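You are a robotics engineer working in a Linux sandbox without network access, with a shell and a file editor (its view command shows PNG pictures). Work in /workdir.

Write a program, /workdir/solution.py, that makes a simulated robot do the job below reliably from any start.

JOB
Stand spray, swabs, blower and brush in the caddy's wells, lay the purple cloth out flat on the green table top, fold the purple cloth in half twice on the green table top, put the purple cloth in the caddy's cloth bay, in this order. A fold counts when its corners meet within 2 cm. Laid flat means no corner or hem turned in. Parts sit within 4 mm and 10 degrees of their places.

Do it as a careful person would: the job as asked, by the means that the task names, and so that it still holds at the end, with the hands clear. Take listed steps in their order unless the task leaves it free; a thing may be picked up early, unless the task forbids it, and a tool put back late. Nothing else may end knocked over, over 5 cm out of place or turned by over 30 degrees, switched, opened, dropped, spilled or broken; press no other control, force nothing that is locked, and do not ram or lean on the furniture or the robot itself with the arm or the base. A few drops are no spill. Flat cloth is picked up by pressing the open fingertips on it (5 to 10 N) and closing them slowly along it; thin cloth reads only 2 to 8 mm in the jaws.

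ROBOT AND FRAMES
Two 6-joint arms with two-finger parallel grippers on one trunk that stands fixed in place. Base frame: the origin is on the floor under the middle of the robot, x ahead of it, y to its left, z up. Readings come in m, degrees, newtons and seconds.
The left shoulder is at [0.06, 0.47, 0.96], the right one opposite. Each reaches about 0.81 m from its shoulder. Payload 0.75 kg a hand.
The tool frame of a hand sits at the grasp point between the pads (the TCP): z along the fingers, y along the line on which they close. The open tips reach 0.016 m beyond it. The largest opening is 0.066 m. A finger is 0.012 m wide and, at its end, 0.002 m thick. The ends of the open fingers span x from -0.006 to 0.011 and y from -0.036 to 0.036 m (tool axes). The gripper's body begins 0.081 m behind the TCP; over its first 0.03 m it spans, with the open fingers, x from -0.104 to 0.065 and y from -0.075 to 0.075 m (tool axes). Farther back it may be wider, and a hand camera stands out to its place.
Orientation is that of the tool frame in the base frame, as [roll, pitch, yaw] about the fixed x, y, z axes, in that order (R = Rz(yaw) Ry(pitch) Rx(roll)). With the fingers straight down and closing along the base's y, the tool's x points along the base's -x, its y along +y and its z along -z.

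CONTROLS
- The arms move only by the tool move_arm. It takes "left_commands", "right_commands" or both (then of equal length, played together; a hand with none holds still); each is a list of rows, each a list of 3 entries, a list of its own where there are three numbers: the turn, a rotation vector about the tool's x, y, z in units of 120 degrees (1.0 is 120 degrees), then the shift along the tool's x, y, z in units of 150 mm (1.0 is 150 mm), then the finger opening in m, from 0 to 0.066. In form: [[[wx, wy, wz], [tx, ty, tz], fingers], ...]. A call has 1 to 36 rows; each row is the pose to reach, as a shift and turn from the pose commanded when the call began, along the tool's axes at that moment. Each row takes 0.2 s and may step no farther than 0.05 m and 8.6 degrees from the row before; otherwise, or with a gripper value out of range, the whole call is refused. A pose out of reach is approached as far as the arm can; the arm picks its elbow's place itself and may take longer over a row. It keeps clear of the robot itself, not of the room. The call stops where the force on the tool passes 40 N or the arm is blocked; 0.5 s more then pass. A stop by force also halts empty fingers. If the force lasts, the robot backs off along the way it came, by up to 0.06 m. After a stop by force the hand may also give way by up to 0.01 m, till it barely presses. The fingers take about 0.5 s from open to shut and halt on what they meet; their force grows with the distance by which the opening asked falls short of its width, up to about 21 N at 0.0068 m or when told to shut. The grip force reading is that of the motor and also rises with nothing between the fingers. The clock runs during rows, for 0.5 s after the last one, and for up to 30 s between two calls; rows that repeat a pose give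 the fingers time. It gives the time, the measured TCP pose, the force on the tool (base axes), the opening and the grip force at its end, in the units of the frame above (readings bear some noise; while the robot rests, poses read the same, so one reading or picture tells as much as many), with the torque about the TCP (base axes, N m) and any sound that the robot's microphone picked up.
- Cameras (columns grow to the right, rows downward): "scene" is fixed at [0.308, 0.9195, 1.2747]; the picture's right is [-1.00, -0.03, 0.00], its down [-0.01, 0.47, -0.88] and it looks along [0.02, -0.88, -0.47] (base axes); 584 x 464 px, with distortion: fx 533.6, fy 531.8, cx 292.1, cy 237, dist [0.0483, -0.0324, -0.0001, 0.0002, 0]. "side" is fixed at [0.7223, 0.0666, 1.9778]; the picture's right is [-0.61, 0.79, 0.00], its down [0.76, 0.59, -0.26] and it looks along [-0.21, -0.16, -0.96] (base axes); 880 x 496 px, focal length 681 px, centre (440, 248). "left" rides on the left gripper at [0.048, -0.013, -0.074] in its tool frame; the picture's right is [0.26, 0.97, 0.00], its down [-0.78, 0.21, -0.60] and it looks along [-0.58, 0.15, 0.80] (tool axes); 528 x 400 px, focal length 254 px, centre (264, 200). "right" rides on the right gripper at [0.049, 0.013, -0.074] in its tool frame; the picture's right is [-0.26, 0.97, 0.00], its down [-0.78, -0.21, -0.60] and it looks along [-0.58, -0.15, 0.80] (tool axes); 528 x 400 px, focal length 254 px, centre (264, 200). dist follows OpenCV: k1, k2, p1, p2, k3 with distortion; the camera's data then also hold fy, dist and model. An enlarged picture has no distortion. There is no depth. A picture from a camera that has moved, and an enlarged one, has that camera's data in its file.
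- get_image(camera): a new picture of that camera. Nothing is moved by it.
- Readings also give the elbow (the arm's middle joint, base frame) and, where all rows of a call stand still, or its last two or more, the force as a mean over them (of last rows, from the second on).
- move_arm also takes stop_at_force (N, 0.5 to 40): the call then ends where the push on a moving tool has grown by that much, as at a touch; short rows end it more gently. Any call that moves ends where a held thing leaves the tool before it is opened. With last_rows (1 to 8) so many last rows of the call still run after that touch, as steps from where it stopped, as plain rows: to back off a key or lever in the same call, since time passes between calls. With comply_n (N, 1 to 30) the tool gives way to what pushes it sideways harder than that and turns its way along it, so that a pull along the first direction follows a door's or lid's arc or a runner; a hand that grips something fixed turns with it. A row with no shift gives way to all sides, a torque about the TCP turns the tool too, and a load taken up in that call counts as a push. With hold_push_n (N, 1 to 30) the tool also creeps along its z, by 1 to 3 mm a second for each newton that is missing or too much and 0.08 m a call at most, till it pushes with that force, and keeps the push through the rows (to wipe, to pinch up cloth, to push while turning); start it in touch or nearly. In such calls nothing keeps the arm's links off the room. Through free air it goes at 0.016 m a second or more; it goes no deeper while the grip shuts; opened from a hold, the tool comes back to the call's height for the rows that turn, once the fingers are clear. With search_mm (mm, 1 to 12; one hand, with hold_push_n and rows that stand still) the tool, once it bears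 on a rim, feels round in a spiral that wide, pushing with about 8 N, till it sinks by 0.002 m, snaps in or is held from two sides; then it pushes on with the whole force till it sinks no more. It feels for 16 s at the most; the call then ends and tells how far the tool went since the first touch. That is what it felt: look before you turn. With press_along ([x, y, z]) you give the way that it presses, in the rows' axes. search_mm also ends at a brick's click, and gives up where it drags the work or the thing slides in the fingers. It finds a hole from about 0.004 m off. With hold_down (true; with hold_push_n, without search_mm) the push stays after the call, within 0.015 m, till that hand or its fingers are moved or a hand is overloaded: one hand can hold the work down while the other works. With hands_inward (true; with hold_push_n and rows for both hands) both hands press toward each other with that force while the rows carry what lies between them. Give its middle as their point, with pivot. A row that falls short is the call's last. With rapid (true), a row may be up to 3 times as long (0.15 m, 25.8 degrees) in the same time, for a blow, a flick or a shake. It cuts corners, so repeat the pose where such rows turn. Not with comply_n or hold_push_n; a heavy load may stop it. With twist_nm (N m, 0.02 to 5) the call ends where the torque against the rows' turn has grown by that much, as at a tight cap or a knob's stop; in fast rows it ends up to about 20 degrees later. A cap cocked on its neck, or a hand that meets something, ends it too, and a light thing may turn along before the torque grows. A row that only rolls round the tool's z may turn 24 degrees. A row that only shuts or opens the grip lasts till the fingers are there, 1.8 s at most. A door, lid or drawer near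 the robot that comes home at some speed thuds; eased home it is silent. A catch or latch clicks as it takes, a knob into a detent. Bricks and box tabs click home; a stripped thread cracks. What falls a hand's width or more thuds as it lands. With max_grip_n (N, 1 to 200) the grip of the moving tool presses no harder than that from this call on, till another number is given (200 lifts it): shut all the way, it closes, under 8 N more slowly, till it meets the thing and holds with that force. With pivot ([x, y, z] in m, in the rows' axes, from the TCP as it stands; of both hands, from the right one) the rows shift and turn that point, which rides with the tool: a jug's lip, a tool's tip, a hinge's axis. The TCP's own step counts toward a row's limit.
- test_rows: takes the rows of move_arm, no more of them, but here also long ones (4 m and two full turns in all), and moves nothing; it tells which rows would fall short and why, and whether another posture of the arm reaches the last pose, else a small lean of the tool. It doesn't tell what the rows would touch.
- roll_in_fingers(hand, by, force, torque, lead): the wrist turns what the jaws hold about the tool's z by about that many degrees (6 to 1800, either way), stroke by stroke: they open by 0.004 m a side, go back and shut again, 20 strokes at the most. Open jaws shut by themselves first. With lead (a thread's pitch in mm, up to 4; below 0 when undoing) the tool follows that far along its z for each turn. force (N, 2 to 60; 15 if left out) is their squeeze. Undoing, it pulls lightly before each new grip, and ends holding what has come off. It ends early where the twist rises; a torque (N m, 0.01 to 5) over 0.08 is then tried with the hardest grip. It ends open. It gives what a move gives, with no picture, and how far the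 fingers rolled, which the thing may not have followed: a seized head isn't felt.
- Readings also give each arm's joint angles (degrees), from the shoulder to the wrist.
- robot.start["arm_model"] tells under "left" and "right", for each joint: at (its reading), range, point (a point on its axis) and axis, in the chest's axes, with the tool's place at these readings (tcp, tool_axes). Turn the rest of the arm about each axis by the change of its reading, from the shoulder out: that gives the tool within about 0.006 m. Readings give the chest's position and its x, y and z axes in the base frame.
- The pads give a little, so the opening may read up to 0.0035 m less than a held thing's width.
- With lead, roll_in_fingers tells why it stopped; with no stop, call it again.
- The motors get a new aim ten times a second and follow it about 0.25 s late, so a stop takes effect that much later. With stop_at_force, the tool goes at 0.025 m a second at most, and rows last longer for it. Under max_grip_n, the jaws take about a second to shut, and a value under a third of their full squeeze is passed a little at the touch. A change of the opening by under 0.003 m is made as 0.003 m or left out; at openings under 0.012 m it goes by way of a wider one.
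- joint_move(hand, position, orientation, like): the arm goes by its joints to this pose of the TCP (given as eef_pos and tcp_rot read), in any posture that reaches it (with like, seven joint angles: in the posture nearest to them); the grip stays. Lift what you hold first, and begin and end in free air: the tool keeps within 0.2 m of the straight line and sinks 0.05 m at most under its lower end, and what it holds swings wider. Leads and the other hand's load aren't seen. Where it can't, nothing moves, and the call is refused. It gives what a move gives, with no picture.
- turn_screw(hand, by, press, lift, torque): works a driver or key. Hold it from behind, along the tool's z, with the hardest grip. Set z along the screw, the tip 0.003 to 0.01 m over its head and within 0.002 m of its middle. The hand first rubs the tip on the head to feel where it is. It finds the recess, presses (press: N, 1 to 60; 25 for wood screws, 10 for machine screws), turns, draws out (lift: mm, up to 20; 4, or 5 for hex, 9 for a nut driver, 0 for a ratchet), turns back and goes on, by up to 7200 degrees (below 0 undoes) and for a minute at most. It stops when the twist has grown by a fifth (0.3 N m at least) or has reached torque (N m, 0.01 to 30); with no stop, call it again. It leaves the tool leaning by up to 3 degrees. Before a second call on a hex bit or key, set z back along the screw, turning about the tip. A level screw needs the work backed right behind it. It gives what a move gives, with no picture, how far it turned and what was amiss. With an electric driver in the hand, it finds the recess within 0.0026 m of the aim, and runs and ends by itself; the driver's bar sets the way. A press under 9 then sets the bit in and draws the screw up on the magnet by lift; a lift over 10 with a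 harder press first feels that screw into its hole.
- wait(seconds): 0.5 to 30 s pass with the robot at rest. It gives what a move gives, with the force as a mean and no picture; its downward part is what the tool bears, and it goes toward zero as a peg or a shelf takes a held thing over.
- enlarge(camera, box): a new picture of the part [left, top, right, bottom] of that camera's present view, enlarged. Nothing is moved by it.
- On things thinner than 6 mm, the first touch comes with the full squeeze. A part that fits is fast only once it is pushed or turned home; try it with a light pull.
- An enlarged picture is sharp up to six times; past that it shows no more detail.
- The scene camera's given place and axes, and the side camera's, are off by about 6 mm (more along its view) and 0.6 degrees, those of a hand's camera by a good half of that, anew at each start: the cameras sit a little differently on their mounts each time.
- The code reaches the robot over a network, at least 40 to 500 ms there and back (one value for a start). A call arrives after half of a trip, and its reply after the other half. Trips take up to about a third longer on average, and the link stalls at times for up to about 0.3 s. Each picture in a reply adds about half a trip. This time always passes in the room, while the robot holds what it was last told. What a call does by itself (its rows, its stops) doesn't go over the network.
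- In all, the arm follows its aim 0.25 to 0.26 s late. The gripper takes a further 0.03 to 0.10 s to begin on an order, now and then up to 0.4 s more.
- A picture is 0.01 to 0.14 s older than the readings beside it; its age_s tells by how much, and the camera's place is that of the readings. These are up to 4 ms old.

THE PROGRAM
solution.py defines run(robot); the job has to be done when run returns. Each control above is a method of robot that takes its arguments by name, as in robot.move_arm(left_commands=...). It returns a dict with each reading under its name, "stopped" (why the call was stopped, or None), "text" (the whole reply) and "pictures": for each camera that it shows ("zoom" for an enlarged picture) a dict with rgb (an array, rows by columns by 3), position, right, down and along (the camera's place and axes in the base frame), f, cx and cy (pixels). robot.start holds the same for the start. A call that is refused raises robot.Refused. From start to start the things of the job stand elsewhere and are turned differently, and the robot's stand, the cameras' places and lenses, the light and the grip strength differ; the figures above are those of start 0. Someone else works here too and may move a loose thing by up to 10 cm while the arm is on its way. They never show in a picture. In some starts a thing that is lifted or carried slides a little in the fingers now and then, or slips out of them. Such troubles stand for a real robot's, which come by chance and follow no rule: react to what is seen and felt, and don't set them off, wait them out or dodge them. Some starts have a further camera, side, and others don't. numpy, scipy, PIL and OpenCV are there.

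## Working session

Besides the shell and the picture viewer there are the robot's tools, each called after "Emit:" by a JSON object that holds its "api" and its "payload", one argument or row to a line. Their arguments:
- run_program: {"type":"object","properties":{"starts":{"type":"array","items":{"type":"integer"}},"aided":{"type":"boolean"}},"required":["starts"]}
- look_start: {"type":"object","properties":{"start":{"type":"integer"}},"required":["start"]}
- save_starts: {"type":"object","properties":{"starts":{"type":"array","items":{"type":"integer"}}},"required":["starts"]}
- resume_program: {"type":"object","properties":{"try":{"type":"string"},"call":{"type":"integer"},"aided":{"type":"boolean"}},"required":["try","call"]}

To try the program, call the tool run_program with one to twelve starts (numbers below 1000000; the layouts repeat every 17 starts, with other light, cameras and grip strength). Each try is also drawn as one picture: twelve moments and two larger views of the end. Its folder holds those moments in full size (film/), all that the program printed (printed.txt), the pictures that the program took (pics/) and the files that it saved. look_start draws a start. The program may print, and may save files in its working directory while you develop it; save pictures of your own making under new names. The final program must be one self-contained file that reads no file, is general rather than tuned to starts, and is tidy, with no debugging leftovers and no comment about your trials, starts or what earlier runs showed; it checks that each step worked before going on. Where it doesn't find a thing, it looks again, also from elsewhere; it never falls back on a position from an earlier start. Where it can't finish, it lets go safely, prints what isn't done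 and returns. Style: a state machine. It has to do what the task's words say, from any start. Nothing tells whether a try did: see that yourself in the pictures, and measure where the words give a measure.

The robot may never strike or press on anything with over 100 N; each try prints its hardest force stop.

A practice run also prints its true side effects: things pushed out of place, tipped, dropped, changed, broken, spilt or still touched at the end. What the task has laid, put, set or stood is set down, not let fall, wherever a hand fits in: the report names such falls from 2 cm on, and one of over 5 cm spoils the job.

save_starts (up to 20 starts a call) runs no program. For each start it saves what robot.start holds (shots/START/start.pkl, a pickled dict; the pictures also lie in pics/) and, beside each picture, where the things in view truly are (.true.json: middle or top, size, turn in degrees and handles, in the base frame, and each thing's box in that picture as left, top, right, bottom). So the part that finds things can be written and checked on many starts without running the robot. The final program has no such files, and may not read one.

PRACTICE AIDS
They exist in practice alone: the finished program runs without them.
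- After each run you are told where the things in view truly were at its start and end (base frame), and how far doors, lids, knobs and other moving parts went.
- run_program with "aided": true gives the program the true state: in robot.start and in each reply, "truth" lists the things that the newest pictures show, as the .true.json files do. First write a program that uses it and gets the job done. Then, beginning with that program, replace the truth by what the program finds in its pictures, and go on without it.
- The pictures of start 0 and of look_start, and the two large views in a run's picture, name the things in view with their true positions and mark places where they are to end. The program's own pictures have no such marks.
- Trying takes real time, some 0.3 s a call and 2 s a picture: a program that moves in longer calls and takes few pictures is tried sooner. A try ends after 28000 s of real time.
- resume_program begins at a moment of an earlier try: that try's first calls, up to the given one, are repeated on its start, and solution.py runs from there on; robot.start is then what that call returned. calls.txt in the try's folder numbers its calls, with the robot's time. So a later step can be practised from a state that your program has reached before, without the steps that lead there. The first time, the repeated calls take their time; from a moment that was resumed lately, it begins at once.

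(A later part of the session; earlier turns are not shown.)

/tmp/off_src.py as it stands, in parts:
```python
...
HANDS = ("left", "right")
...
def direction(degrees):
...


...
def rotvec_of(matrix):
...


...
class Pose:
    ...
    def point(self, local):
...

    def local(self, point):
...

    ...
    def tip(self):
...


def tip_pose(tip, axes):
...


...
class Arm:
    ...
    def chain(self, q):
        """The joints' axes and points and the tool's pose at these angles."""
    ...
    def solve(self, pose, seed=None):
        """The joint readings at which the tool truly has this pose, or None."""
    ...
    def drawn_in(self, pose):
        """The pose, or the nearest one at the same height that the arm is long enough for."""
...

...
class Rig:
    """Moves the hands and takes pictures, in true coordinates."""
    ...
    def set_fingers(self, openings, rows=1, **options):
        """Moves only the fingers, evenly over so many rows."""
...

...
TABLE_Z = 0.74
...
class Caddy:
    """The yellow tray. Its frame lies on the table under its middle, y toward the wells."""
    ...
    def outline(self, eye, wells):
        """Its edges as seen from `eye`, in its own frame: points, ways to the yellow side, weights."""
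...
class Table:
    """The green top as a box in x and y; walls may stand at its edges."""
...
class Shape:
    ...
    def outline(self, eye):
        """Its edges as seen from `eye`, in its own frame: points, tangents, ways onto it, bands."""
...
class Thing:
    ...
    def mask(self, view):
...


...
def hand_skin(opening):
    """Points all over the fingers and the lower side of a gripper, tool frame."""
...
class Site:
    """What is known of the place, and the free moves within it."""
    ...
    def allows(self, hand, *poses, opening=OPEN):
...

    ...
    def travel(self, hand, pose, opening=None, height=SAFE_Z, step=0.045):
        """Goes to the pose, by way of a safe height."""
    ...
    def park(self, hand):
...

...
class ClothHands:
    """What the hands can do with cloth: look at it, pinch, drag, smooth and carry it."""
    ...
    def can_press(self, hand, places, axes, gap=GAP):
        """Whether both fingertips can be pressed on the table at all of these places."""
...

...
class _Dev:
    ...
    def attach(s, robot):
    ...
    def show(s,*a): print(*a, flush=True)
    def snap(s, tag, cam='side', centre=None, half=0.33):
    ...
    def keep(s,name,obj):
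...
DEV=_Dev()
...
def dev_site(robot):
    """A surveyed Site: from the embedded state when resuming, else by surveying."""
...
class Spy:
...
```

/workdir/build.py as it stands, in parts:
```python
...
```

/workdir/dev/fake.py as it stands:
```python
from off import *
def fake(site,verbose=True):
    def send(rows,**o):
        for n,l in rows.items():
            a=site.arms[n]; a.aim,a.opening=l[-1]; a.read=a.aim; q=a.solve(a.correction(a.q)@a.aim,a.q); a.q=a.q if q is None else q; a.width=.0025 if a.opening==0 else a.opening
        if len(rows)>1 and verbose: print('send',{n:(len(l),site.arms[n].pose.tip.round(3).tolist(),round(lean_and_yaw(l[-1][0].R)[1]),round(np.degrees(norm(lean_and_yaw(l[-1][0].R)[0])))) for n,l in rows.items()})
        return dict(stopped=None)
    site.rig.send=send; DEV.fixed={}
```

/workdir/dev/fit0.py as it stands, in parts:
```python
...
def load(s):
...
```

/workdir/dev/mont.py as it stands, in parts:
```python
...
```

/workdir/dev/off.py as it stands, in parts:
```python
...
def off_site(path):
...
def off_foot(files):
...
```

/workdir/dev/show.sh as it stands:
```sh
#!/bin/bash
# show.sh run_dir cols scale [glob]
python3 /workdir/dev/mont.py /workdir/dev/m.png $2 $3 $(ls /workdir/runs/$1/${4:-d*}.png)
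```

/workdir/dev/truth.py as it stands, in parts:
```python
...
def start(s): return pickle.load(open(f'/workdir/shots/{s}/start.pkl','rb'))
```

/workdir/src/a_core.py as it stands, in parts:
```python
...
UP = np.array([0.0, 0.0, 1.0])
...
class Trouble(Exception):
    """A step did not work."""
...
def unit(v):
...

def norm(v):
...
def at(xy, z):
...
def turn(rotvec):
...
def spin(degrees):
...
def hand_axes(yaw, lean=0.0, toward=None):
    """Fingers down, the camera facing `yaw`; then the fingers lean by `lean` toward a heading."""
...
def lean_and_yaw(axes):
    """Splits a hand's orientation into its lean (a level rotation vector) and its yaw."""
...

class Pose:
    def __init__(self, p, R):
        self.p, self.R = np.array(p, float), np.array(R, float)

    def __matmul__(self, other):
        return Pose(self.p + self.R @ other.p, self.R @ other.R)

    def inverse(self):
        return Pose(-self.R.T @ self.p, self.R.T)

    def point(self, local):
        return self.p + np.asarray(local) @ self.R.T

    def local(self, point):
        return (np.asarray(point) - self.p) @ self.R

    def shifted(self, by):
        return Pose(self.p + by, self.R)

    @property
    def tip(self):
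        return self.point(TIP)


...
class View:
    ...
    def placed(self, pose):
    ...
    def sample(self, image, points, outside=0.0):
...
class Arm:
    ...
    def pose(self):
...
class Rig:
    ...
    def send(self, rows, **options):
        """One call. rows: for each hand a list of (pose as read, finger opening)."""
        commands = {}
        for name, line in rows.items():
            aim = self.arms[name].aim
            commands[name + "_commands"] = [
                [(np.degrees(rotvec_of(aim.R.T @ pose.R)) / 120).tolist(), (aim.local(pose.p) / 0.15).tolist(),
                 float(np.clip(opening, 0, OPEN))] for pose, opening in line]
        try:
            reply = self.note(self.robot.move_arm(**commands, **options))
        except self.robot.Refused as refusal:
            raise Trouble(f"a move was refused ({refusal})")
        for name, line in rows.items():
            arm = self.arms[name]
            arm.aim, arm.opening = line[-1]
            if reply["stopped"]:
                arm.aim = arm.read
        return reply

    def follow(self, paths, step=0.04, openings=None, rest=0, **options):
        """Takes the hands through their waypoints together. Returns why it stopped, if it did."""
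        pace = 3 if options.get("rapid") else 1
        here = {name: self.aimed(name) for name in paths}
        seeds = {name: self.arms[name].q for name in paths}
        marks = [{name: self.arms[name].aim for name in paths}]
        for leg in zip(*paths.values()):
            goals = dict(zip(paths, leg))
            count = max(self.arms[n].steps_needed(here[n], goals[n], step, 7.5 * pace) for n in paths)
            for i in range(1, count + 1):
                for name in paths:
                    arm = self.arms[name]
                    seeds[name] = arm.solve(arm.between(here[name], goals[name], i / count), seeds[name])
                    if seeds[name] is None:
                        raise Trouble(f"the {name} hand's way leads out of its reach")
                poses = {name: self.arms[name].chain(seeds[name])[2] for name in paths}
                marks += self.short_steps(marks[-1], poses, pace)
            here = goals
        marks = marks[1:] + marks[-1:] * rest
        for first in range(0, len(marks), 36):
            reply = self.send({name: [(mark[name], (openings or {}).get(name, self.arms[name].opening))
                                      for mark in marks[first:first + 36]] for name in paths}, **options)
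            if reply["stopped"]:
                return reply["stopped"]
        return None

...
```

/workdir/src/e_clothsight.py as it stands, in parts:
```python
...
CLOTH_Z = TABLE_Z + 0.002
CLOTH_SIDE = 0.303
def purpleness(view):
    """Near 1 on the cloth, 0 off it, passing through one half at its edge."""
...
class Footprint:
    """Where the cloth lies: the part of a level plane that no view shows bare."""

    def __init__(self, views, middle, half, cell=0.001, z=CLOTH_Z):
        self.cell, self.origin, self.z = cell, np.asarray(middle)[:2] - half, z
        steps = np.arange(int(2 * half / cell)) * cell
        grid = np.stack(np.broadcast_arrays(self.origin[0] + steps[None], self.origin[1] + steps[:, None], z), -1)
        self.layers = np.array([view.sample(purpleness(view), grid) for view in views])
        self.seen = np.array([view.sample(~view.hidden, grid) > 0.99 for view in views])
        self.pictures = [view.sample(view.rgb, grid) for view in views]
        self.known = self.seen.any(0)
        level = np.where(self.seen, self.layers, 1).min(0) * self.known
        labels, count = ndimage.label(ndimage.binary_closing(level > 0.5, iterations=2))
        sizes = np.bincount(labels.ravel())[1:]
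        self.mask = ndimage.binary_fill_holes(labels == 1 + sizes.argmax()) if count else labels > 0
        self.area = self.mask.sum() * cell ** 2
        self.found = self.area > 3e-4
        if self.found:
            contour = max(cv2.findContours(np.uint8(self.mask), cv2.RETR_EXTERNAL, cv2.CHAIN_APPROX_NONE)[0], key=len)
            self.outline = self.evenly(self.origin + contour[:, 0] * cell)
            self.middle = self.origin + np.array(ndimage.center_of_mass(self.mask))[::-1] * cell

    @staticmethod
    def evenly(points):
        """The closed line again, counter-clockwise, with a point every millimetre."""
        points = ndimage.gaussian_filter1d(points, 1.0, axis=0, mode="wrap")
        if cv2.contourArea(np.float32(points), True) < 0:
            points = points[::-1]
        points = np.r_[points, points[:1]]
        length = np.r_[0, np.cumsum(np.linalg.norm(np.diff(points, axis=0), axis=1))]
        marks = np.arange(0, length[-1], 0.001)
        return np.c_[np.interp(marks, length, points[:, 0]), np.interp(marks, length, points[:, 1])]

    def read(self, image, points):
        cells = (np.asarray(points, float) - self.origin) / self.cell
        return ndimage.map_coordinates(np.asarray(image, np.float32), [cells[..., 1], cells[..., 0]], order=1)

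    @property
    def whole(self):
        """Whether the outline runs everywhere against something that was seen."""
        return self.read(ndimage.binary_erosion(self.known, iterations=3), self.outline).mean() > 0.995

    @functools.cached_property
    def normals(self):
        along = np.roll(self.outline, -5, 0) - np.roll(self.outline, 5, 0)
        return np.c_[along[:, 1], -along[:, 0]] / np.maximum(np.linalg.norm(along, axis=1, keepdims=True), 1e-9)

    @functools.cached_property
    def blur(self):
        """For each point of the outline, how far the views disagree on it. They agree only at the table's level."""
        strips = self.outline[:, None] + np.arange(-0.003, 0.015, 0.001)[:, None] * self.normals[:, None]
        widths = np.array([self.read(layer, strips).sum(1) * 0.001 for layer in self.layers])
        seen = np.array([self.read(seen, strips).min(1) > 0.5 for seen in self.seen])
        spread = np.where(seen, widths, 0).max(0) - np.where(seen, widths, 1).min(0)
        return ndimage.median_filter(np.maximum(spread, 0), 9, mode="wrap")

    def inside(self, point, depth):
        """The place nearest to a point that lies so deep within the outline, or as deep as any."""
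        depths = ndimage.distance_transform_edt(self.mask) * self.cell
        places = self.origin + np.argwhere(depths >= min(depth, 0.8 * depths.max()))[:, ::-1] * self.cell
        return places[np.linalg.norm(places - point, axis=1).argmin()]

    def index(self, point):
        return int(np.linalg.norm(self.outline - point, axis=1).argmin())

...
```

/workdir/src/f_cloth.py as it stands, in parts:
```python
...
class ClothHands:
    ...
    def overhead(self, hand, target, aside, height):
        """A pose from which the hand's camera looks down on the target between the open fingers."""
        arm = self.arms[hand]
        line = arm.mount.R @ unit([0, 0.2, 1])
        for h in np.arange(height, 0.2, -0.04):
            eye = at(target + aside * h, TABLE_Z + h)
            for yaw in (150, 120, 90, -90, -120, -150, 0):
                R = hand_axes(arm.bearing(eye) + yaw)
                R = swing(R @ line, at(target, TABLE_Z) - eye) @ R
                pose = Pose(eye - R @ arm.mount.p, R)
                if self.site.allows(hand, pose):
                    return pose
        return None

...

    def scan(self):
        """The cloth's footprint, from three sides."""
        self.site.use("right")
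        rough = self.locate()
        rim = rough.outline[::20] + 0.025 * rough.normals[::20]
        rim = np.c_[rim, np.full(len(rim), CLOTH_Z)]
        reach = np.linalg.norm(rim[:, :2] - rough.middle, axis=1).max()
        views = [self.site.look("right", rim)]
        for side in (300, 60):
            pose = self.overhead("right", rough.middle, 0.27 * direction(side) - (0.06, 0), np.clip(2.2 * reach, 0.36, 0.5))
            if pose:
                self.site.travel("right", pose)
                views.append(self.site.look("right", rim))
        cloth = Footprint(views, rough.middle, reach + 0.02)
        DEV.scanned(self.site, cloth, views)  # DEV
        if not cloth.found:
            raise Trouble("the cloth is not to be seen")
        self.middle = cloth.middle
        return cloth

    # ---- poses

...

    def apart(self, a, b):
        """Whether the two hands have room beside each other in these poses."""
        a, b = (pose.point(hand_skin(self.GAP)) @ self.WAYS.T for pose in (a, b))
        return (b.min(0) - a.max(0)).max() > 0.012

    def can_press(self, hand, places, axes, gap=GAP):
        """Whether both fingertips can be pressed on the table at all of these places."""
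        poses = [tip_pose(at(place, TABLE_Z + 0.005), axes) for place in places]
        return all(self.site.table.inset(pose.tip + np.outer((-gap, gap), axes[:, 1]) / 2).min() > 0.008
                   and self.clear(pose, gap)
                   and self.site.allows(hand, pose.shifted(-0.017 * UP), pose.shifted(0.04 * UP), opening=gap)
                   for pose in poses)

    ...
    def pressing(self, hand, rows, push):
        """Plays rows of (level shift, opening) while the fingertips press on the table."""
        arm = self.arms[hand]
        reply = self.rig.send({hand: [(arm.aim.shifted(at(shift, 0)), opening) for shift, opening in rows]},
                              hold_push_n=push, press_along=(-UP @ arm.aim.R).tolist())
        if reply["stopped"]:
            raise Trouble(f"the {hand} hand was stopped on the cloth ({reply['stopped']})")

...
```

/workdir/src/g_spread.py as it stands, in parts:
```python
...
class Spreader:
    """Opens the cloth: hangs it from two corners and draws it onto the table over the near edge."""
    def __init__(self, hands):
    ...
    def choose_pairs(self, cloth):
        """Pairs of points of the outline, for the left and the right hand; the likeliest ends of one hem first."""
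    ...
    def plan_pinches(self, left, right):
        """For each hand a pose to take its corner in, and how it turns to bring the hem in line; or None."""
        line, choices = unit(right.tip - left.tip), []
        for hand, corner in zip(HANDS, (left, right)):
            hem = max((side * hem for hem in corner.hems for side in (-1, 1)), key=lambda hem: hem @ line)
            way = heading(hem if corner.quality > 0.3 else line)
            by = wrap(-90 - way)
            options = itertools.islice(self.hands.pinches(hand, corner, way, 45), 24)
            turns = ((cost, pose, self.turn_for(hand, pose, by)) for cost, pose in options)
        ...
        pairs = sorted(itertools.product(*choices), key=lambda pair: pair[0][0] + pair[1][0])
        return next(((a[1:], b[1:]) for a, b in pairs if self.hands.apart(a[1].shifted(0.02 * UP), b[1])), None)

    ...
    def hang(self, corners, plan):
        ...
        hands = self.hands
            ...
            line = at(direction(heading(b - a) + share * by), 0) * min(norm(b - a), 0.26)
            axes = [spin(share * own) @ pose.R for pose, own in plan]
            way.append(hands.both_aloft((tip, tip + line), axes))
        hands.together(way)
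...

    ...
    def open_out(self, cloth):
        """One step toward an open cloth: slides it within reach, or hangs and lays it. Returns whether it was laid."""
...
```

```bash
cd /workdir && python3 - <<'EOF'
p='/workdir/src/a_core.py'; s=open(p).read()
s=s.replace('''        for name, line in rows.items():
            arm = self.arms[name]
            arm.aim, arm.opening = line[-1]
            if reply["stopped"]:
                arm.aim = arm.read
        return reply
''','''        stopped = reply["stopped"]
        for name, line in rows.items():
            arm = self.arms[name]
            arm.aim, arm.opening = line[-1]
            if not stopped and "hold_push_n" not in options and norm(arm.read.p - arm.aim.p) > 0.045:
                stopped = f"the {name} hand fell short"
                DEV.show("   !! short", reply["text"][-300:])  # DEV
        for name in rows if stopped else ():
            self.arms[name].aim = self.arms[name].read
        return stopped
''')
s=s.replace('''        """One call. rows: for each hand a list of (pose as read, finger opening)."""''','''        """One call. rows: for each hand a list of (pose as read, finger opening). Returns why it stopped, if it did."""''')
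s=s.replace('''            reply = self.send({name: [(mark[name], (openings or {}).get(name, self.arms[name].opening))
                                      for mark in marks[first:first + 36]] for name in paths}, **options)
            if reply["stopped"]:
                return reply["stopped"]
''','''            stopped = self.send({name: [(mark[name], (openings or {}).get(name, self.arms[name].opening))
                                        for mark in marks[first:first + 36]] for name in paths}, **options)
            if stopped:
                return stopped
''')
s=s.replace('''                    if seeds[name] is None:
                        raise''','''                    if seeds[name] is None or abs(seeds[name][5]) > arm.limits[5, 1]:
                        raise''')
open(p,'w').write(s)
p='/workdir/src/f_cloth.py'; s=open(p).read()
s=s.replace('''        reply = self.rig.send({hand: [(arm.aim.shifted(at(shift, 0)), opening) for shift, opening in rows]},
                              hold_push_n=push, press_along=(-UP @ arm.aim.R).tolist())
        if reply["stopped"]:
            raise Trouble(f"the {hand} hand was stopped on the cloth ({reply['stopped']})")''','''        stopped = self.rig.send({hand: [(arm.aim.shifted(at(shift, 0)), opening) for shift, opening in rows]},
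                                hold_push_n=push, press_along=(-UP @ arm.aim.R).tolist())
        if stopped:
            raise Trouble(f"the {hand} hand was stopped on the cloth ({stopped})")''')
open(p,'w').write(s)
p='/workdir/src/g_spread.py'; s=open(p).read()
s=s.replace('''            axes = [spin(share * own) @ pose.R for pose, own in plan]
''','''            axes = [spin(share * own) @ steeper(pose.R, 45 - 25 * share) for pose, own in plan]
''')
open(p,'w').write(s)
p='/workdir/src/a_core.py'; s=open(p).read()
s=s.replace('''class Pose:''','''def steeper(axes, most):
    """The axes, leaning by no more than so many degrees."""
    lean, yaw = lean_and_yaw(axes)
    return turn(unit(lean) * min(norm(lean), np.radians(most))) @ hand_axes(yaw)


class Pose:''',1)
open(p,'w').write(s)
p='/workdir/src/e_clothsight.py'; s=open(p).read()
a=s.index('    def __init__(self, views, middle'); b=s.index('    @staticmethod\n    def evenly')
s=s[:a]+'''    def __init__(self, views, middle, half, cell=0.001, z=CLOTH_Z):
        self.views, self.cell, self.origin, self.z = views, cell, np.asarray(middle)[:2] - half, z
        steps = np.arange(int(2 * half / cell)) * cell
        grid = np.stack(np.broadcast_arrays(self.origin[0] + steps[None], self.origin[1] + steps[:, None], z), -1)
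        self.layers = np.array([view.sample(purpleness(view), grid) for view in views])
        self.seen = np.array([view.sample(~view.hidden, grid) > 0.99 for view in views])
        self.pictures = [view.sample(view.rgb, grid) for view in views]
        self.known = self.seen.any(0)
        level = np.where(self.seen, self.layers, 1).min(0) * self.known
        labels, count = ndimage.label(ndimage.binary_closing(level > 0.5, iterations=2))
        sizes = np.bincount(labels.ravel())[1:]
        self.mask = ndimage.binary_fill_holes(labels == 1 + sizes.argmax()) if count else labels > 0
        self.area = self.mask.sum() * cell ** 2
        self.found = self.area > 3e-4
        if self.found:
            contour = max(cv2.findContours(np.uint8(self.mask), cv2.RETR_EXTERNAL, cv2.CHAIN_APPROX_NONE)[0], key=len)
            self.outline = self.evenly(self.origin + contour[:, 0] * cell)
            self.middle = self.origin + np.array(ndimage.center_of_mass(self.mask))[::-1] * cell

    def registered_views(self):
        """The views, each shifted by the few millimetres that make it agree with the others on a flat outline."""
        widths, seen = self.margins
        shared = seen.all(0)
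        if shared.mean() < 0.5:
            return self.views
        views = []
        for view, own in zip(self.views, widths[:, shared] - widths[:, shared].mean(0)):
            shift = least_squares(lambda d: self.normals[shared] @ d - own, [0, 0], loss="cauchy", f_scale=0.001).x
            views.append(view.placed(view.pose.shifted(at(-np.clip(shift, -0.005, 0.005), 0))))
        return views

'''+s[b:]
a=s.index('    @functools.cached_property\n    def blur'); b=s.index('    def inside(')
s=s[:a]+'''    @functools.cached_property
    def margins(self):
        """For each view and each point of the outline: how far out the cloth shows, and whether that was seen."""
        strips = self.outline[:, None] + np.arange(-0.003, 0.015, 0.001)[:, None] * self.normals[:, None]
        return (np.array([self.read(layer, strips).sum(1) * 0.001 for layer in self.layers]),
                np.array([self.read(seen, strips).min(1) > 0.5 for seen in self.seen]))

    @functools.cached_property
    def blur(self):
        """For each point of the outline, how far the views disagree on it. They agree only at the table's level."""
        widths, seen = self.margins
        spread = np.where(seen, widths, 0).max(0) - np.where(seen, widths, 1).min(0)
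        return ndimage.median_filter(np.maximum(spread, 0), 9, mode="wrap")

'''+s[b:]
open(p,'w').write(s)
p='/workdir/src/f_cloth.py'; s=open(p).read()
s=s.replace('''        DEV.scanned(self.site, cloth, views)  # DEV
        if not cloth.found:
            raise Trouble("the cloth is not to be seen")
''','''        if not cloth.found:
            raise Trouble("the cloth is not to be seen")
        if flat or cloth.area > 0.6 * CLOTH_SIDE ** 2:
            cloth = Footprint(cloth.registered_views(), rough.middle, reach + 0.02)
        DEV.scanned(self.site, cloth, views)  # DEV
''').replace("def scan(self):","def scan(self, flat=False):")
open(p,'w').write(s)
p='/workdir/dev/fake.py'; s=open(p).read()
s=s.replace("return dict(stopped=None)","return None")
open(p,'w').write(s)
EOF
grep -n 'rig.send\|set_fingers(' src/*.py | grep -v "^src/a_core" | cut -c1-150
cat > /tmp/t.py <<'EOF'
import sys; sys.path.insert(0,'/workdir/dev')
from off import *
for run,n in (('043_start3',1),('036_start3',1),('036_start3',4),('036_start3',7),('033_start3',4)):
    fp,views=off_foot([f'/workdir/runs/{run}/v{i:03d}_scan.pkl' for i in range(n,n+3)])
    v2=fp.registered_views(); f2=Footprint(v2,fp.middle,.26)
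    print(run,n,[((b.pose.p-a.pose.p)[:2]*1e3).round(1) for a,b in zip(views,v2)],'area %.3f %.3f'%(fp.area/.303**2,f2.area/.303**2),'blur %.1f %.1f'%(np.median(fp.blur)*1e3,np.median(f2.blur)*1e3),[round(c.quality,2) for c in fp.corners],[(round(c.quality,2),(c.tip*1e3).round().tolist()) for c in f2.corners])
    print('    ',views[0].d['truth']['purple cloth']['own_corners'])
EOF
python3 /tmp/t.py; python3 dev/t_spread.py 3 8 12 | cut -c1-150
```

```text
src/d_stock.py:247:        self.rig.set_fingers({hand: 0.0}, rows=3)
src/d_stock.py:298:            self.rig.send({self.hand: [(arm.aim, 0.0)] * 14}, hold_push_n=3, press_along=(-UP @ arm.aim.R).tolist())
src/d_stock.py:346:        self.rig.set_fingers({hand: 2 * thing.shape.r.max() + 0.012}, rows=3)
src/d_stock.py:350:        self.rig.set_fingers({hand: OPEN})
src/f_cloth.py:148:        stopped = self.rig.send({hand: [(arm.aim.shifted(at(shift, 0)), opening) for shift, opening in rows]},
src/f_cloth.py:190:        self.rig.set_fingers(dict.fromkeys(hands, 0.02), rows=2)
src/f_cloth.py:240:            self.rig.send({"right": [(arm.aim, 0.0)] * 14}, hold_push_n=2, press_along=(away @ arm.aim.R).tolist())
src/h_fold.py:47:        self.site.rig.set_fingers(dict.fromkeys(HANDS, 0.02), rows=2)
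043_start3 1 [array([-1.8, -0.6]), array([-1. ,  0.3]), array([2.8, 0.2])] area 0.997 1.011 blur 1.8 0.7 [0.26, 0.24, 0.0] [(0.79, [296.0, -281.0]), (0.32, [616.0, 20.0]), (0.0, [600.0, -253.0])]
     [[0.295, -0.285, 0.747], [0.358, -0.031, 0.751], [0.615, 0.014, 0.741], [0.562, -0.253, 0.741]]
036_start3 1 [array([-0.8, -0.6]), array([ 0. , -0.2]), array([0.8, 0.8])] area 1.018 1.022 blur 1.4 0.8 [0.68, 0.35, 0.03, 0.0] [(0.75, [296.0, -280.0]), (0.41, [616.0, 20.0]), (0.13, [308.0, 14.0]), (0.0, [601.0, -253.0])]
     [[0.294, -0.285, 0.746], [0.309, 0.01, 0.758], [0.615, 0.014, 0.741], [0.562, -0.253, 0.741]]
036_start3 4 [array([-2.1, -0.8]), array([-0.3, -2.1]), array([2.5, 2.9])] area 0.531 0.543 blur 4.0 1.4 [0.53, 0.2, 0.05, 0.04] [(0.66, [633.0, 6.0]), (0.47, [311.0, -13.0]), (0.45, [314.0, -153.0]), (0.31, [641.0, -145.0])]
     [[0.636, -0.151, 0.757], [0.337, -0.164, 0.765], [0.315, -0.162, 0.744], [0.622, -0.147, 0.755]]
036_start3 7 [array([-2. , -1.1]), array([ 0.6, -1. ]), array([1.3, 2.4])] area 0.325 0.333 blur 3.6 1.7 [0.75, 0.08, 0.08, 0.0, 0.0, 0.0] [(0.57, [305.0, -183.0]), (0.4, [503.0, -11.0]), (0.35, [449.0, -183.0]), (0.0, [316.0, -27.0]), (0.0, [488.0, -54.0]), (0.0, [461.0, 29.0])]
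     [[0.445, -0.187, 0.759], [0.419, -0.144, 0.741], [0.409, -0.057, 0.741], [0.501, -0.016, 0.75]]
033_start3 4 [array([-1.1, -0.6]), array([-0. , -0.2]), array([1.3, 0.8])] area 0.915 0.919 blur 1.5 0.7 [0.42, 0.14, 0.05, 0.0] [(0.64, [612.0, 17.0]), (0.23, [349.0, 27.0]), (0.11, [333.0, -282.0]), (0.0, [600.0, -253.0])]
     [[0.365, -0.29, 0.742], [0.375, -0.012, 0.741], [0.61, 0.013, 0.741], [0.562, -0.253, 0.741]]
==== layout 3 [ 0.276 -0.644] [ 0.4977  0.1925 -0.001 ]
   pair q1.00 q1.00 True
   pinch left [ 0.315 -0.04 ] yaw -0 lean 10 0.0025
   pinch right [ 0.589 -0.041] yaw 15 lean 37 0.0025
send {'left': (17, [0.383, -0.023, 1.08], -84, 27), 'right': (17, [0.383, -0.284, 1.08], -74, 22)}
send {'left': (26, [0.51, -0.024, 0.752], -70, 38), 'right': (26, [0.51, -0.3, 0.752], -72, 22)}
   laid False short 0.072 t 0
cpu 0.8
==== layout 8 [ 0.32  -0.704] [0.5479 0.1485 0.0417]
   pair q1.00 q1.00 True
   pinch left [ 0.364 -0.089] yaw -15 lean 30 0.0025
   pinch right [ 0.633 -0.089] yaw 15 lean 37 0.0025
send {'left': (17, [0.429, -0.072, 1.082], -82, 43), 'right': (17, [0.427, -0.332, 1.08], -75, 20)}
send {'left': (24, [0.447, -0.069, 0.749], -66, 31), 'right': (24, [0.447, -0.348, 0.752], -74, 20)}
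   laid False short 0.180 t 0
cpu 1.1
==== layout 12 [ 0.228 -0.648] [0.4535 0.1904 0.0035]
   pair q1.00 q1.00 True
   pinch left [ 0.267 -0.042] yaw -0 lean 0 0.0025
   pinch right [ 0.541 -0.043] yaw 15 lean 20 0.0025
send {'left': (17, [0.335, -0.026, 1.08], -84, 19), 'right': (17, [0.335, -0.286, 1.08], -73, 20)}
send {'left': (27, [0.511, -0.026, 0.752], -73, 36), 'right': (27, [0.511, -0.302, 0.752], -73, 20)}
   laid False short 0.024 t 0
cpu 0.7
```

```bash
cd /workdir && cat > exp/r.py <<'EOF'
def run(robot):
    robot=Spy(robot); site=dev_site(robot); H=ClothHands(site); S=Spreader(H); rig=site.rig
    for i in range(3):
        fp=H.scan()
        if S.open_out(fp): break
    fp=H.scan(); DEV.snap('end')
    print('END',DEV.calls)
EOF
python3 build.py --state exp/r.py
```

```text
built 2342 lines
```

Emit:
{"api": "resume_program", "payload": {
  "try": "033_start3",
  "call": 244,
  "aided": true
}}

```text
start 3: the program crashed; ended at 481 s after 31 calls; force stops 0; side effects: cc cloth is still touched; picture: runs/045_start3/film.png
truly, at the start (base frame, m): blue spray bottle middle [0.345, 0.308, 0.79], turned 56.0 degrees; white swab pot middle [0.314, 0.147, 0.777], turned -174.0 degrees; red dust blower middle [0.334, 0.236, 0.794], turned -68.0 degrees; dusting brush middle [0.306, 0.041, 0.793], turned -149.0 degrees; purple cloth middle [0.588, -0.215, 0.753], its own corners [[0.579, -0.1, 0.75], [0.541, -0.179, 0.741], [0.562, -0.341, 0.741], [0.681, -0.206, 0.741]], 24% lying open; green table top top [0.536, -0.108, 0.74], turned 90.0 degrees; caddy's cloth bay top [0.5, 0.126, 0.744], turned -90.0 degrees; yellow cleaning caddy middle [0.5, 0.19, 0.753], turned -90.0 degrees
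truly, at the end (base frame, m): blue spray bottle middle [0.345, 0.308, 0.79], turned 56.0 degrees; white swab pot middle [0.314, 0.147, 0.777], turned -174.0 degrees; red dust blower middle [0.334, 0.236, 0.794], turned -68.0 degrees; dusting brush middle [0.306, 0.041, 0.793], turned -149.0 degrees; purple cloth middle [0.444, -0.152, 0.744], its own corners [[0.278, -0.291, 0.746], [0.354, -0.05, 0.767], [0.602, -0.003, 0.741], [0.554, -0.271, 0.741]], 88% lying open; green table top top [0.536, -0.108, 0.74], turned 90.0 degrees; caddy's cloth bay top [0.5, 0.126, 0.744], turned -90.0 degrees; yellow cleaning caddy middle [0.5, 0.19, 0.753], turned -90.0 degrees
   scan d000 area 1.01  open 0.93 [[292, -282, 7], [356, -28, 11], [613, 16, 1], [559, -251, 1]]
   pair #2+4 q0.36 #3+41 q0.00 False
   shift [ 0.    -0.035]
   scan d001 area 1.02  open 0.94 [[284, -307, 7], [358, -51, 10], [609, -10, 1], [563, -272, 1]]
   pair #1+34 q0.00 #2+5 q0.42 True
   pinch left [ 0.352 -0.052] yaw 4 lean 30 0.0017
   !! short hand out of reach, approached as far as the arm can: row 1 (row 1: the arm would meet the other arm; short by 0.01 m and 0.0 degrees)
right joints allow a turn about the tool's z of: [110.0, -230.0]
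chest position: [-0.0002, -0.0, 0.96]
chest axes: [[1.0, 0.0, 0.0], [0.0, 1.0, 0.0], [0.0, 0.0, 1.0]]
Traceback (most recent call last):
  File "solution.py", line 2340, in run
    if S.open_out(fp): break
       ~~~~~~~~~~^^^^
  File "solution.py", line 2047, in open_out
    self.lay(*self.hang((left, right), plan), overturned)
              ~~~~~~~~~^^^^^^^^^^^^^^^^^^^^^
  File "solution.py", line 1986, in hang
    hands.pinch(hand, pose, corner.inward)
    ~~~~~~~~~~~^^^^^^^^^^^^^^^^^^^^^^^^^^^
  File "solution.py", line 1821, in pinch
    self.touch(hand, pose.shifted(at(deeper * inward, 0)), gap, 8)
    ~~~~~~~~~~^^^^^^^^^^^^^^^^^^^^^^^^^^^^^^^^^^^^^^^^^^^^^^^^^^^^
  File "solution.py", line 1806, in touch
    self.site.move(hand, low, step=0.02)
    ~~~~~~~~~~~~~~^^^^^^^^^^^^^^^^^^^^^^
  File "solution.py", line 1013, in move
    raise Trouble(f"the {hand} hand was stopped on its way ({stopped})")
<run_path>.Trouble: the right hand was stopped on its way (the right hand fell short)
```

```bash
cd /workdir && cat > exp/r.py <<'EOF'
def run(robot):
    DEV.attach(robot); rig=Rig(robot); site=Site(rig)
    site.caddy=Caddy(.5,.19,0); site.table=Table.__new__(Table); site.table.low,site.table.high=np.array([.276,-.644]),np.array([.787,.42])
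    H=ClothHands(site)
    site.park('left'); site.travel('right',tip_pose([.45,-.42,TABLE_Z+.2],hand_axes(0)))
    rig.set_fingers({'left':0,'right':.04})
    import re
    def short(t): return ' | '.join(l for l in t.splitlines() if not re.match(r'\s*(left_|right_|chest|time_s)',l) and 'allow a turn' not in l)[:520]
    rng=np.random.default_rng(0); out=[]; L,R=site.arms['left'],site.arms['right']
    row=lambda arm,p,w:[(np.degrees(rotvec_of(arm.aim.R.T@p.R))/120).tolist(),(arm.aim.local(p.p)/.15).tolist(),w]
    while len(out)<400:
        a=tip_pose([rng.uniform(.28,.52),rng.uniform(-.15,-.02),TABLE_Z+.04],hand_axes(rng.uniform(-100,30),rng.choice([0,10,20,30,43])))
        b=tip_pose(at(a.tip[:2]+rng.uniform(.09,.3)*direction(rng.uniform(-130,20)),TABLE_Z+.01),hand_axes(rng.uniform(-100,120),rng.choice([-20,0,10,20,30,43])))
        if not(site.allows('left',a) and site.allows('right',b)): continue
        pa,pb=(p.point(hand_skin(.04))@H.WAYS.T for p in(a,b)); g=(pb.min(0)-pa.max(0)).max()
        if not -.02<g<.1: continue
        up=R.drawn_in(b.shifted(np.array([0,-.15,.06])))
        try: t=short(robot.test_rows(left_commands=[row(L,L.aim,0),row(L,a,0),row(L,a,0)],right_commands=[row(R,up,.04),row(R,up,.04),row(R,b,.04)])['text'])
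        except robot.Refused as e: t='REF '+str(e)
        out.append((a.p,a.R,b.p,b.R,g,t))
    DEV.keep('pairs',out); DEV.keep('start',{k:v for k,v in robot.start.items() if k!='pictures'})
    for o in out[:8]: print(round(o[4],3),o[5])
EOF
python3 build.py exp/r.py
```

```text
built 2357 lines
```

Emit:
{"api": "run_program", "payload": {
  "starts": [4]
}}

```text
start 4: the program ran to its end; ended at 108 s after 403 calls; force stops 0; side effects: none; picture: runs/046_start4/film.png
truly, at the start (base frame, m): blue spray bottle middle [0.47, 0.416, 0.79], turned 52.0 degrees; white swab pot middle [0.353, 0.114, 0.777], turned -90.0 degrees; red dust blower middle [0.34, -0.086, 0.794], turned 46.0 degrees; dusting brush middle [0.345, 0.265, 0.793], turned 165.0 degrees; purple cloth middle [0.505, -0.21, 0.756], its own corners [[0.49, -0.1, 0.741], [0.473, -0.185, 0.74], [0.472, -0.333, 0.741], [0.578, -0.176, 0.741]], 21% lying open; green table top top [0.536, -0.108, 0.74], turned 90.0 degrees; caddy's cloth bay top [0.5, 0.126, 0.744], turned -90.0 degrees; yellow cleaning caddy middle [0.5, 0.19, 0.753], turned -90.0 degrees
truly, at the end (base frame, m): blue spray bottle middle [0.47, 0.416, 0.79], turned 52.0 degrees; white swab pot middle [0.353, 0.114, 0.777], turned -90.0 degrees; red dust blower middle [0.34, -0.086, 0.794], turned 46.0 degrees; dusting brush middle [0.345, 0.265, 0.793], turned 165.0 degrees; purple cloth middle [0.505, -0.21, 0.756], its own corners [[0.49, -0.1, 0.741], [0.473, -0.185, 0.74], [0.472, -0.333, 0.741], [0.578, -0.176, 0.741]], 21% lying open; green table top top [0.536, -0.108, 0.74], turned 90.0 degrees; caddy's cloth bay top [0.5, 0.126, 0.744], turned -90.0 degrees; yellow cleaning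 caddy middle [0.5, 0.19, 0.753], turned -90.0 degrees
-0.016 every row is in reach
0.081 every row is in reach
0.062 every row is in reach
0.06 every row is in reach
0.034 every row is in reach
0.009 every row is in reach
-0.006 every row is in reach
0.013 every row is in reach
```

```bash
cd /workdir && cat > dev/t_pairs.py <<'EOF'
import sys; sys.path.insert(0,'/workdir/dev')
from off import *
import re,collections
out=pickle.load(open('/workdir/runs/046_start4/pairs.pkl','rb'))
print(collections.Counter(re.sub(r'[-\d.]+ (m|degrees)','',o[5])[:150] for o in out).most_common(12))
site=off_site('/workdir/states/4.pkl')
for a in site.arms.values(): a.errors=a.errors*0
rows=[]
for ap,aR,bp,bR,g,t in out:
    hit='other arm' in t
    P={}
    for h,p in zip(HANDS,(Pose(ap,aR),Pose(bp,bR))):
        arm=site.arms[h]; pts=arm.chain(arm.solve(p))[1]
        P[h]=(p.point(hand_skin(.04)),np.linspace(pts[2],pts[4],16),np.linspace(pts[4],p.point([0,0,-.1]),6))
    d=lambda u,v:np.linalg.norm(u[:,None]-v,axis=2).min()
    l,r=P['left'],P['right']
    rows.append((hit,g,d(l[0],r[0]),min(d(l[0],r[1]),d(l[1],r[0])),min(d(l[0],r[2]),d(l[2],r[0])),d(np.r_[l[1],l[2]],np.r_[r[1],r[2]])))
rows=np.array(rows); print(rows[:,0].sum())
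print(rows[rows[:,0]>0].round(3))
for k in range(1,6): print(k,np.percentile(rows[rows[:,0]==0,k],[0,2,10,25]).round(3))
EOF
python3 dev/t_pairs.py
```

```text
[('every row is in reach', 377), ('right hand would fall short: row 3 (row 3: the arm would meet the other arm; short by  and ; another posture of the arm reaches the last pose)', 7), ("right hand would fall short: row 1, 2, 3 (row 1: the arm can't take that pose from this posture; short by  and ; another posture of the arm reaches th", 4), ('right hand would fall short: row 3 (row 3: joint 4, 6 at its end (1 is at the shoulder); short by  and ; another posture of the arm reaches the last p', 3), ("right hand would fall short: row 1 (row 1: the arm can't take that pose from this posture; short by  and ; another posture of the arm reaches the last", 3), ('right hand would fall short: row 3 (row 3: joint 6 at its end (1 is at the shoulder); short by  and ; another posture of the arm reaches the last pose', 2), ("right hand would fall short: row 1, 3 (row 1: the arm can't take that pose from this posture; short by  and ; another posture of the arm reaches the l", 2), ("left hand would fall short: row 2 (row 2: the arm can't take that pose from this posture; short by  and ; another posture of the arm reaches the last ", 1), ("right hand would fall short: row 1, 2 (row 1: the arm can't take that pose from this posture; short by  and ; another posture of the arm reaches the l", 1)]
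7.0
[[ 1.    -0.007  0.024  0.036  0.046  0.098]
 [ 1.    -0.017  0.028  0.01   0.03   0.139]
 [ 1.    -0.012  0.018  0.007  0.063  0.142]
 [ 1.    -0.019  0.025  0.025  0.029  0.134]
 [ 1.    -0.004  0.03   0.018  0.052  0.125]
 [ 1.     0.     0.028  0.024  0.041  0.115]
 [ 1.    -0.     0.03   0.023  0.035  0.105]]
1 [-0.02  -0.017 -0.006  0.016]
2 [0.005 0.013 0.026 0.04 ]
3 [0.011 0.036 0.067 0.095]
4 [0.023 0.046 0.071 0.092]
5 [0.104 0.134 0.16  0.188]
```

```bash
cd /workdir && cat > /tmp/t.py <<'EOF'
import sys; sys.path.insert(0,'/workdir/dev')
from off import *
site=off_site('/workdir/runs/045_start3'); H=ClothHands(site); S=Spreader(H)
fp,views=off_foot([f'/workdir/runs/045_start3/v{i:03d}_scan.pkl' for i in range(4,7)]); fp=Footprint(fp.registered_views(),fp.middle,.26)
l,r=S.choose_pairs(fp)[0]; plan=S.plan_pinches(l,r)
for p,by in plan: print(p.tip,lean_and_yaw(p.R)[1],np.degrees(norm(lean_and_yaw(p.R)[0])),by)
for up in ((.02,0),(.04,.01),(.04,.05),(.06,.05)):
    P={}; ps=[p.shifted(u*UP) for (p,_),u in zip(plan,up)]
    for h,p in zip(HANDS,ps):
        arm=site.arms[h]; pts=arm.chain(arm.solve(p))[1]
        P[h]=(p.point(hand_skin(.04)),np.linspace(pts[2],pts[4],16),np.linspace(pts[4],p.point([0,0,-.1]),6))
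    d=lambda u,v:np.linalg.norm(u[:,None]-v,axis=2).min()
    l,r=P['left'],P['right']; pa,pb=l[0]@H.WAYS.T,r[0]@H.WAYS.T
    print(np.round([(pb.min(0)-pa.max(0)).max(),d(l[0],r[0]),min(d(l[0],r[1]),d(l[1],r[0])),min(d(l[0],r[2]),d(l[2],r[0])),d(np.r_[l[1],l[2]],np.r_[r[1],r[2]])],3))
EOF
python3 /tmp/t.py
```

```text
[ 0.3795 -0.0275  0.74  ] -103.4612315557862 10.000000000000014 19.4612315557862
[ 0.3167 -0.2956  0.74  ] 88.76388335473642 0.0 1.2361166452635644
[0.015 0.046 0.16  0.148 0.289]
[0.021 0.042 0.159 0.147 0.289]
[0.015 0.036 0.166 0.154 0.29 ]
[0.015 0.047 0.161 0.15  0.289]
```

```bash
cd /workdir && cat > /tmp/t.py <<'EOF'
import sys; sys.path.insert(0,'/workdir/dev')
from off import *
site=off_site('/workdir/runs/045_start3'); H=ClothHands(site); S=Spreader(H)
for yaw,lean in ((4,37),(4,43),(19,30),(19,37),(34,30),(34,37)):
  for up in ((.045,.01),):
    P={}; ps=[tip_pose([.352,-.052,.74+up[0]],hand_axes(4,30)),tip_pose([.585,-.033,.74+up[1]],hand_axes(yaw,lean))]
    for h,p in zip(HANDS,ps):
        arm=site.arms[h]; pts=arm.chain(arm.solve(p))[1]
        P[h]=(p.point(hand_skin(.04)),np.linspace(pts[2],pts[4],16),np.linspace(pts[4],p.point([0,0,-.1]),6))
    d=lambda u,v:np.linalg.norm(u[:,None]-v,axis=2).min()
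    l,r=P['left'],P['right']; pa,pb=l[0]@H.WAYS.T,r[0]@H.WAYS.T
    print(yaw,lean,H.can_press('right',[ps[1].tip],ps[1].R),np.round([(pb.min(0)-pa.max(0)).max(),d(l[0],r[0]),min(d(l[0],r[1]),d(l[1],r[0])),min(d(l[0],r[2]),d(l[2],r[0])),d(np.r_[l[1],l[2]],np.r_[r[1],r[2]])],3))
EOF
python3 /tmp/t.py
```

```text
4 37 False [0.026 0.037 0.026 0.058 0.125]
4 43 False [0.011 0.043 0.011 0.043 0.112]
19 30 False [0.053 0.055 0.056 0.085 0.157]
19 37 True [0.035 0.043 0.044 0.063 0.147]
34 30 True [0.069 0.078 0.075 0.097 0.177]
34 37 True [0.058 0.073 0.07  0.08  0.171]
```

```bash
cd /workdir && python3 - <<'EOF'
p='/workdir/src/f_cloth.py'; s=open(p).read()
a=s.index('    def apart('); b=s.index('    def can_press(')
s=s[:a]+'''    def apart(self, *poses):
        """Whether the two hands, in these poses, keep off each other and off each other's forearm."""
        skins = [pose.point(hand_skin(self.GAP)) for pose in poses]
        if ((skins[1] @ self.WAYS.T).min(0) - (skins[0] @ self.WAYS.T).max(0)).max() < 0.012:
            return False
        for arm, pose, skin in zip(self.arms.values(), poses, skins[::-1]):
            q = arm.solve(pose)
            joints = arm.chain(arm.q if q is None else q)[1]
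            if np.linalg.norm(np.linspace(joints[2], joints[4], 12)[:, None] - skin, axis=2).min() < 0.06:
                return False
        return True

'''+s[b:]
open(p,'w').write(s)
p='/workdir/src/g_spread.py'; s=open(p).read()
s=s.replace("self.hands.apart(a[1].shifted(0.02 * UP), b[1])), None)","self.hands.apart(a[1].shifted(0.04 * UP), b[1])), None)")
s=s.replace("return next(((a[1:], b[1:]) for a, b in pairs if","return next(((a[1:], b[1:]) for a, b in pairs[:150] if")
open(p,'w').write(s)
EOF
python3 dev/t_spread.py 3 8 12 14 | cut -c1-150
cat > exp/r.py <<'EOF'
def run(robot):
    robot=Spy(robot); site=dev_site(robot); H=ClothHands(site); S=Spreader(H); rig=site.rig
    for i in range(3):
        fp=H.scan()
        if S.open_out(fp): break
    fp=H.scan(); DEV.snap('end')
    print('END',DEV.calls)
EOF
python3 build.py --state exp/r.py
```

```text
==== layout 3 [ 0.276 -0.644] [ 0.4977  0.1925 -0.001 ]
   pair q1.00 q1.00 True
   pinch left [ 0.315 -0.04 ] yaw -0 lean 20 0.0025
   pinch right [ 0.589 -0.041] yaw 15 lean 37 0.0025
send {'left': (17, [0.383, -0.023, 1.08], -84, 29), 'right': (17, [0.383, -0.284, 1.08], -74, 22)}
send {'left': (26, [0.51, -0.024, 0.752], -70, 38), 'right': (26, [0.51, -0.3, 0.752], -72, 22)}
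   laid False short 0.072 t 0
cpu 0.7
==== layout 8 [ 0.32  -0.704] [0.5479 0.1485 0.0417]
   pair q1.00 q1.00 True
   pinch left [ 0.364 -0.089] yaw -15 lean 30 0.0025
   pinch right [ 0.633 -0.089] yaw 15 lean 37 0.0025
send {'left': (17, [0.429, -0.072, 1.082], -82, 43), 'right': (17, [0.427, -0.332, 1.08], -75, 20)}
send {'left': (24, [0.447, -0.069, 0.749], -66, 31), 'right': (24, [0.447, -0.348, 0.752], -74, 20)}
   laid False short 0.180 t 0
cpu 0.9
==== layout 12 [ 0.228 -0.648] [0.4535 0.1904 0.0035]
   pair q1.00 q1.00 True
   pinch left [ 0.272 -0.043] yaw 15 lean 0 0.0025
   pinch right [ 0.536 -0.043] yaw 30 lean 20 0.0025
send {'left': (18, [0.335, -0.026, 1.08], -75, 19), 'right': (18, [0.335, -0.286, 1.08], -58, 20)}
send {'left': (27, [0.511, -0.026, 0.752], -77, 42), 'right': (27, [0.511, -0.302, 0.752], -58, 20)}
   laid False short 0.024 t 0
cpu 0.7
==== layout 14 [ 0.178 -0.648] [0.4035 0.1904 0.0035]
   pair q1.00 q1.00 True
   pinch left [ 0.227 -0.043] yaw 30 lean 30 0.0025
   pinch right [ 0.497 -0.042] yaw -0 lean 10 0.0025
send {'left': (18, [0.285, -0.026, 1.08], -60, 15), 'right': (18, [0.285, -0.286, 1.08], -88, 10)}
send {'left': (23, [0.505, -0.026, 0.752], -61, 29), 'right': (23, [0.505, -0.302, 0.752], -88, 10)}
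   laid False short 0.000 t 0
cpu 0.4
built 2349 lines
```

Emit:
{"api": "resume_program", "payload": {
  "try": "033_start3",
  "call": 244,
  "aided": true
}}

```text
start 3: the program ran to its end; ended at 546 s after 60 calls; force stops 0; side effects: none; picture: runs/047_start3/film.png
truly, at the start (base frame, m): blue spray bottle middle [0.345, 0.308, 0.79], turned 56.0 degrees; white swab pot middle [0.314, 0.147, 0.777], turned -174.0 degrees; red dust blower middle [0.334, 0.236, 0.794], turned -68.0 degrees; dusting brush middle [0.306, 0.041, 0.793], turned -149.0 degrees; purple cloth middle [0.588, -0.215, 0.753], its own corners [[0.579, -0.1, 0.75], [0.541, -0.179, 0.741], [0.562, -0.341, 0.741], [0.681, -0.206, 0.741]], 24% lying open; green table top top [0.536, -0.108, 0.74], turned 90.0 degrees; caddy's cloth bay top [0.5, 0.126, 0.744], turned -90.0 degrees; yellow cleaning caddy middle [0.5, 0.19, 0.753], turned -90.0 degrees
truly, at the end (base frame, m): blue spray bottle middle [0.345, 0.308, 0.79], turned 56.0 degrees; white swab pot middle [0.314, 0.147, 0.777], turned -174.0 degrees; red dust blower middle [0.334, 0.236, 0.794], turned -68.0 degrees; dusting brush middle [0.366, 0.047, 0.767], turned 134.0 degrees; purple cloth middle [0.474, -0.118, 0.743], its own corners [[0.313, 0.015, 0.75], [0.573, -0.01, 0.759], [0.634, -0.27, 0.743], [0.328, -0.259, 0.741]], 85% lying open; green table top top [0.536, -0.108, 0.74], turned 90.0 degrees; caddy's cloth bay top [0.5, 0.126, 0.744], turned -90.0 degrees; yellow cleaning caddy middle [0.5, 0.19, 0.753], turned -90.0 degrees
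   scan d000 area 1.01  open 0.93 [[292, -282, 7], [356, -28, 11], [613, 16, 1], [559, -251, 1]]
   pair #2+4 q0.42 #3+42 q0.00 False
   shift [ 0.    -0.035]
   scan d001 area 1.02  open 0.94 [[284, -305, 7], [357, -50, 10], [609, -9, 1], [562, -271, 1]]
   pair #2+5 q0.42 #3+51 q0.00 False
   pair #1+34 q0.00 #2+5 q0.42 True
   pinch left [ 0.352 -0.051] yaw 4 lean 30 0.0019
   pinch right [ 0.591 -0.032] yaw 28 lean 37 0.0019
   stretch 0.240 0.247
  snap 2 hang [[0.357, 0.009, 0.839], [0.379, -0.019, 1.105], [0.401, -0.288, 1.08], [0.388, -0.235, 0.846]] 0.11 1.105 {}
  snap 3 laid [[0.273, 0.05, 0.747], [0.512, -0.02, 0.763], [0.534, -0.288, 0.755], [0.268, -0.253, 0.717]] 0.81 0.77 {}
   laid False short 0.072 t 504.7
   scan d004 area 0.93  open 0.85 [[311, 18, 10], [571, -8, 19], [631, -268, 3], [325, -256, 1]]
  snap 5 end [[0.313, 0.015, 0.75], [0.573, -0.01, 0.759], [0.634, -0.27, 0.743], [0.328, -0.259, 0.741]] 0.85 0.764 {}
END 60
```

```bash
cd /workdir; dev/show.sh 047_start3 3 1
```

```text
(no output)
```

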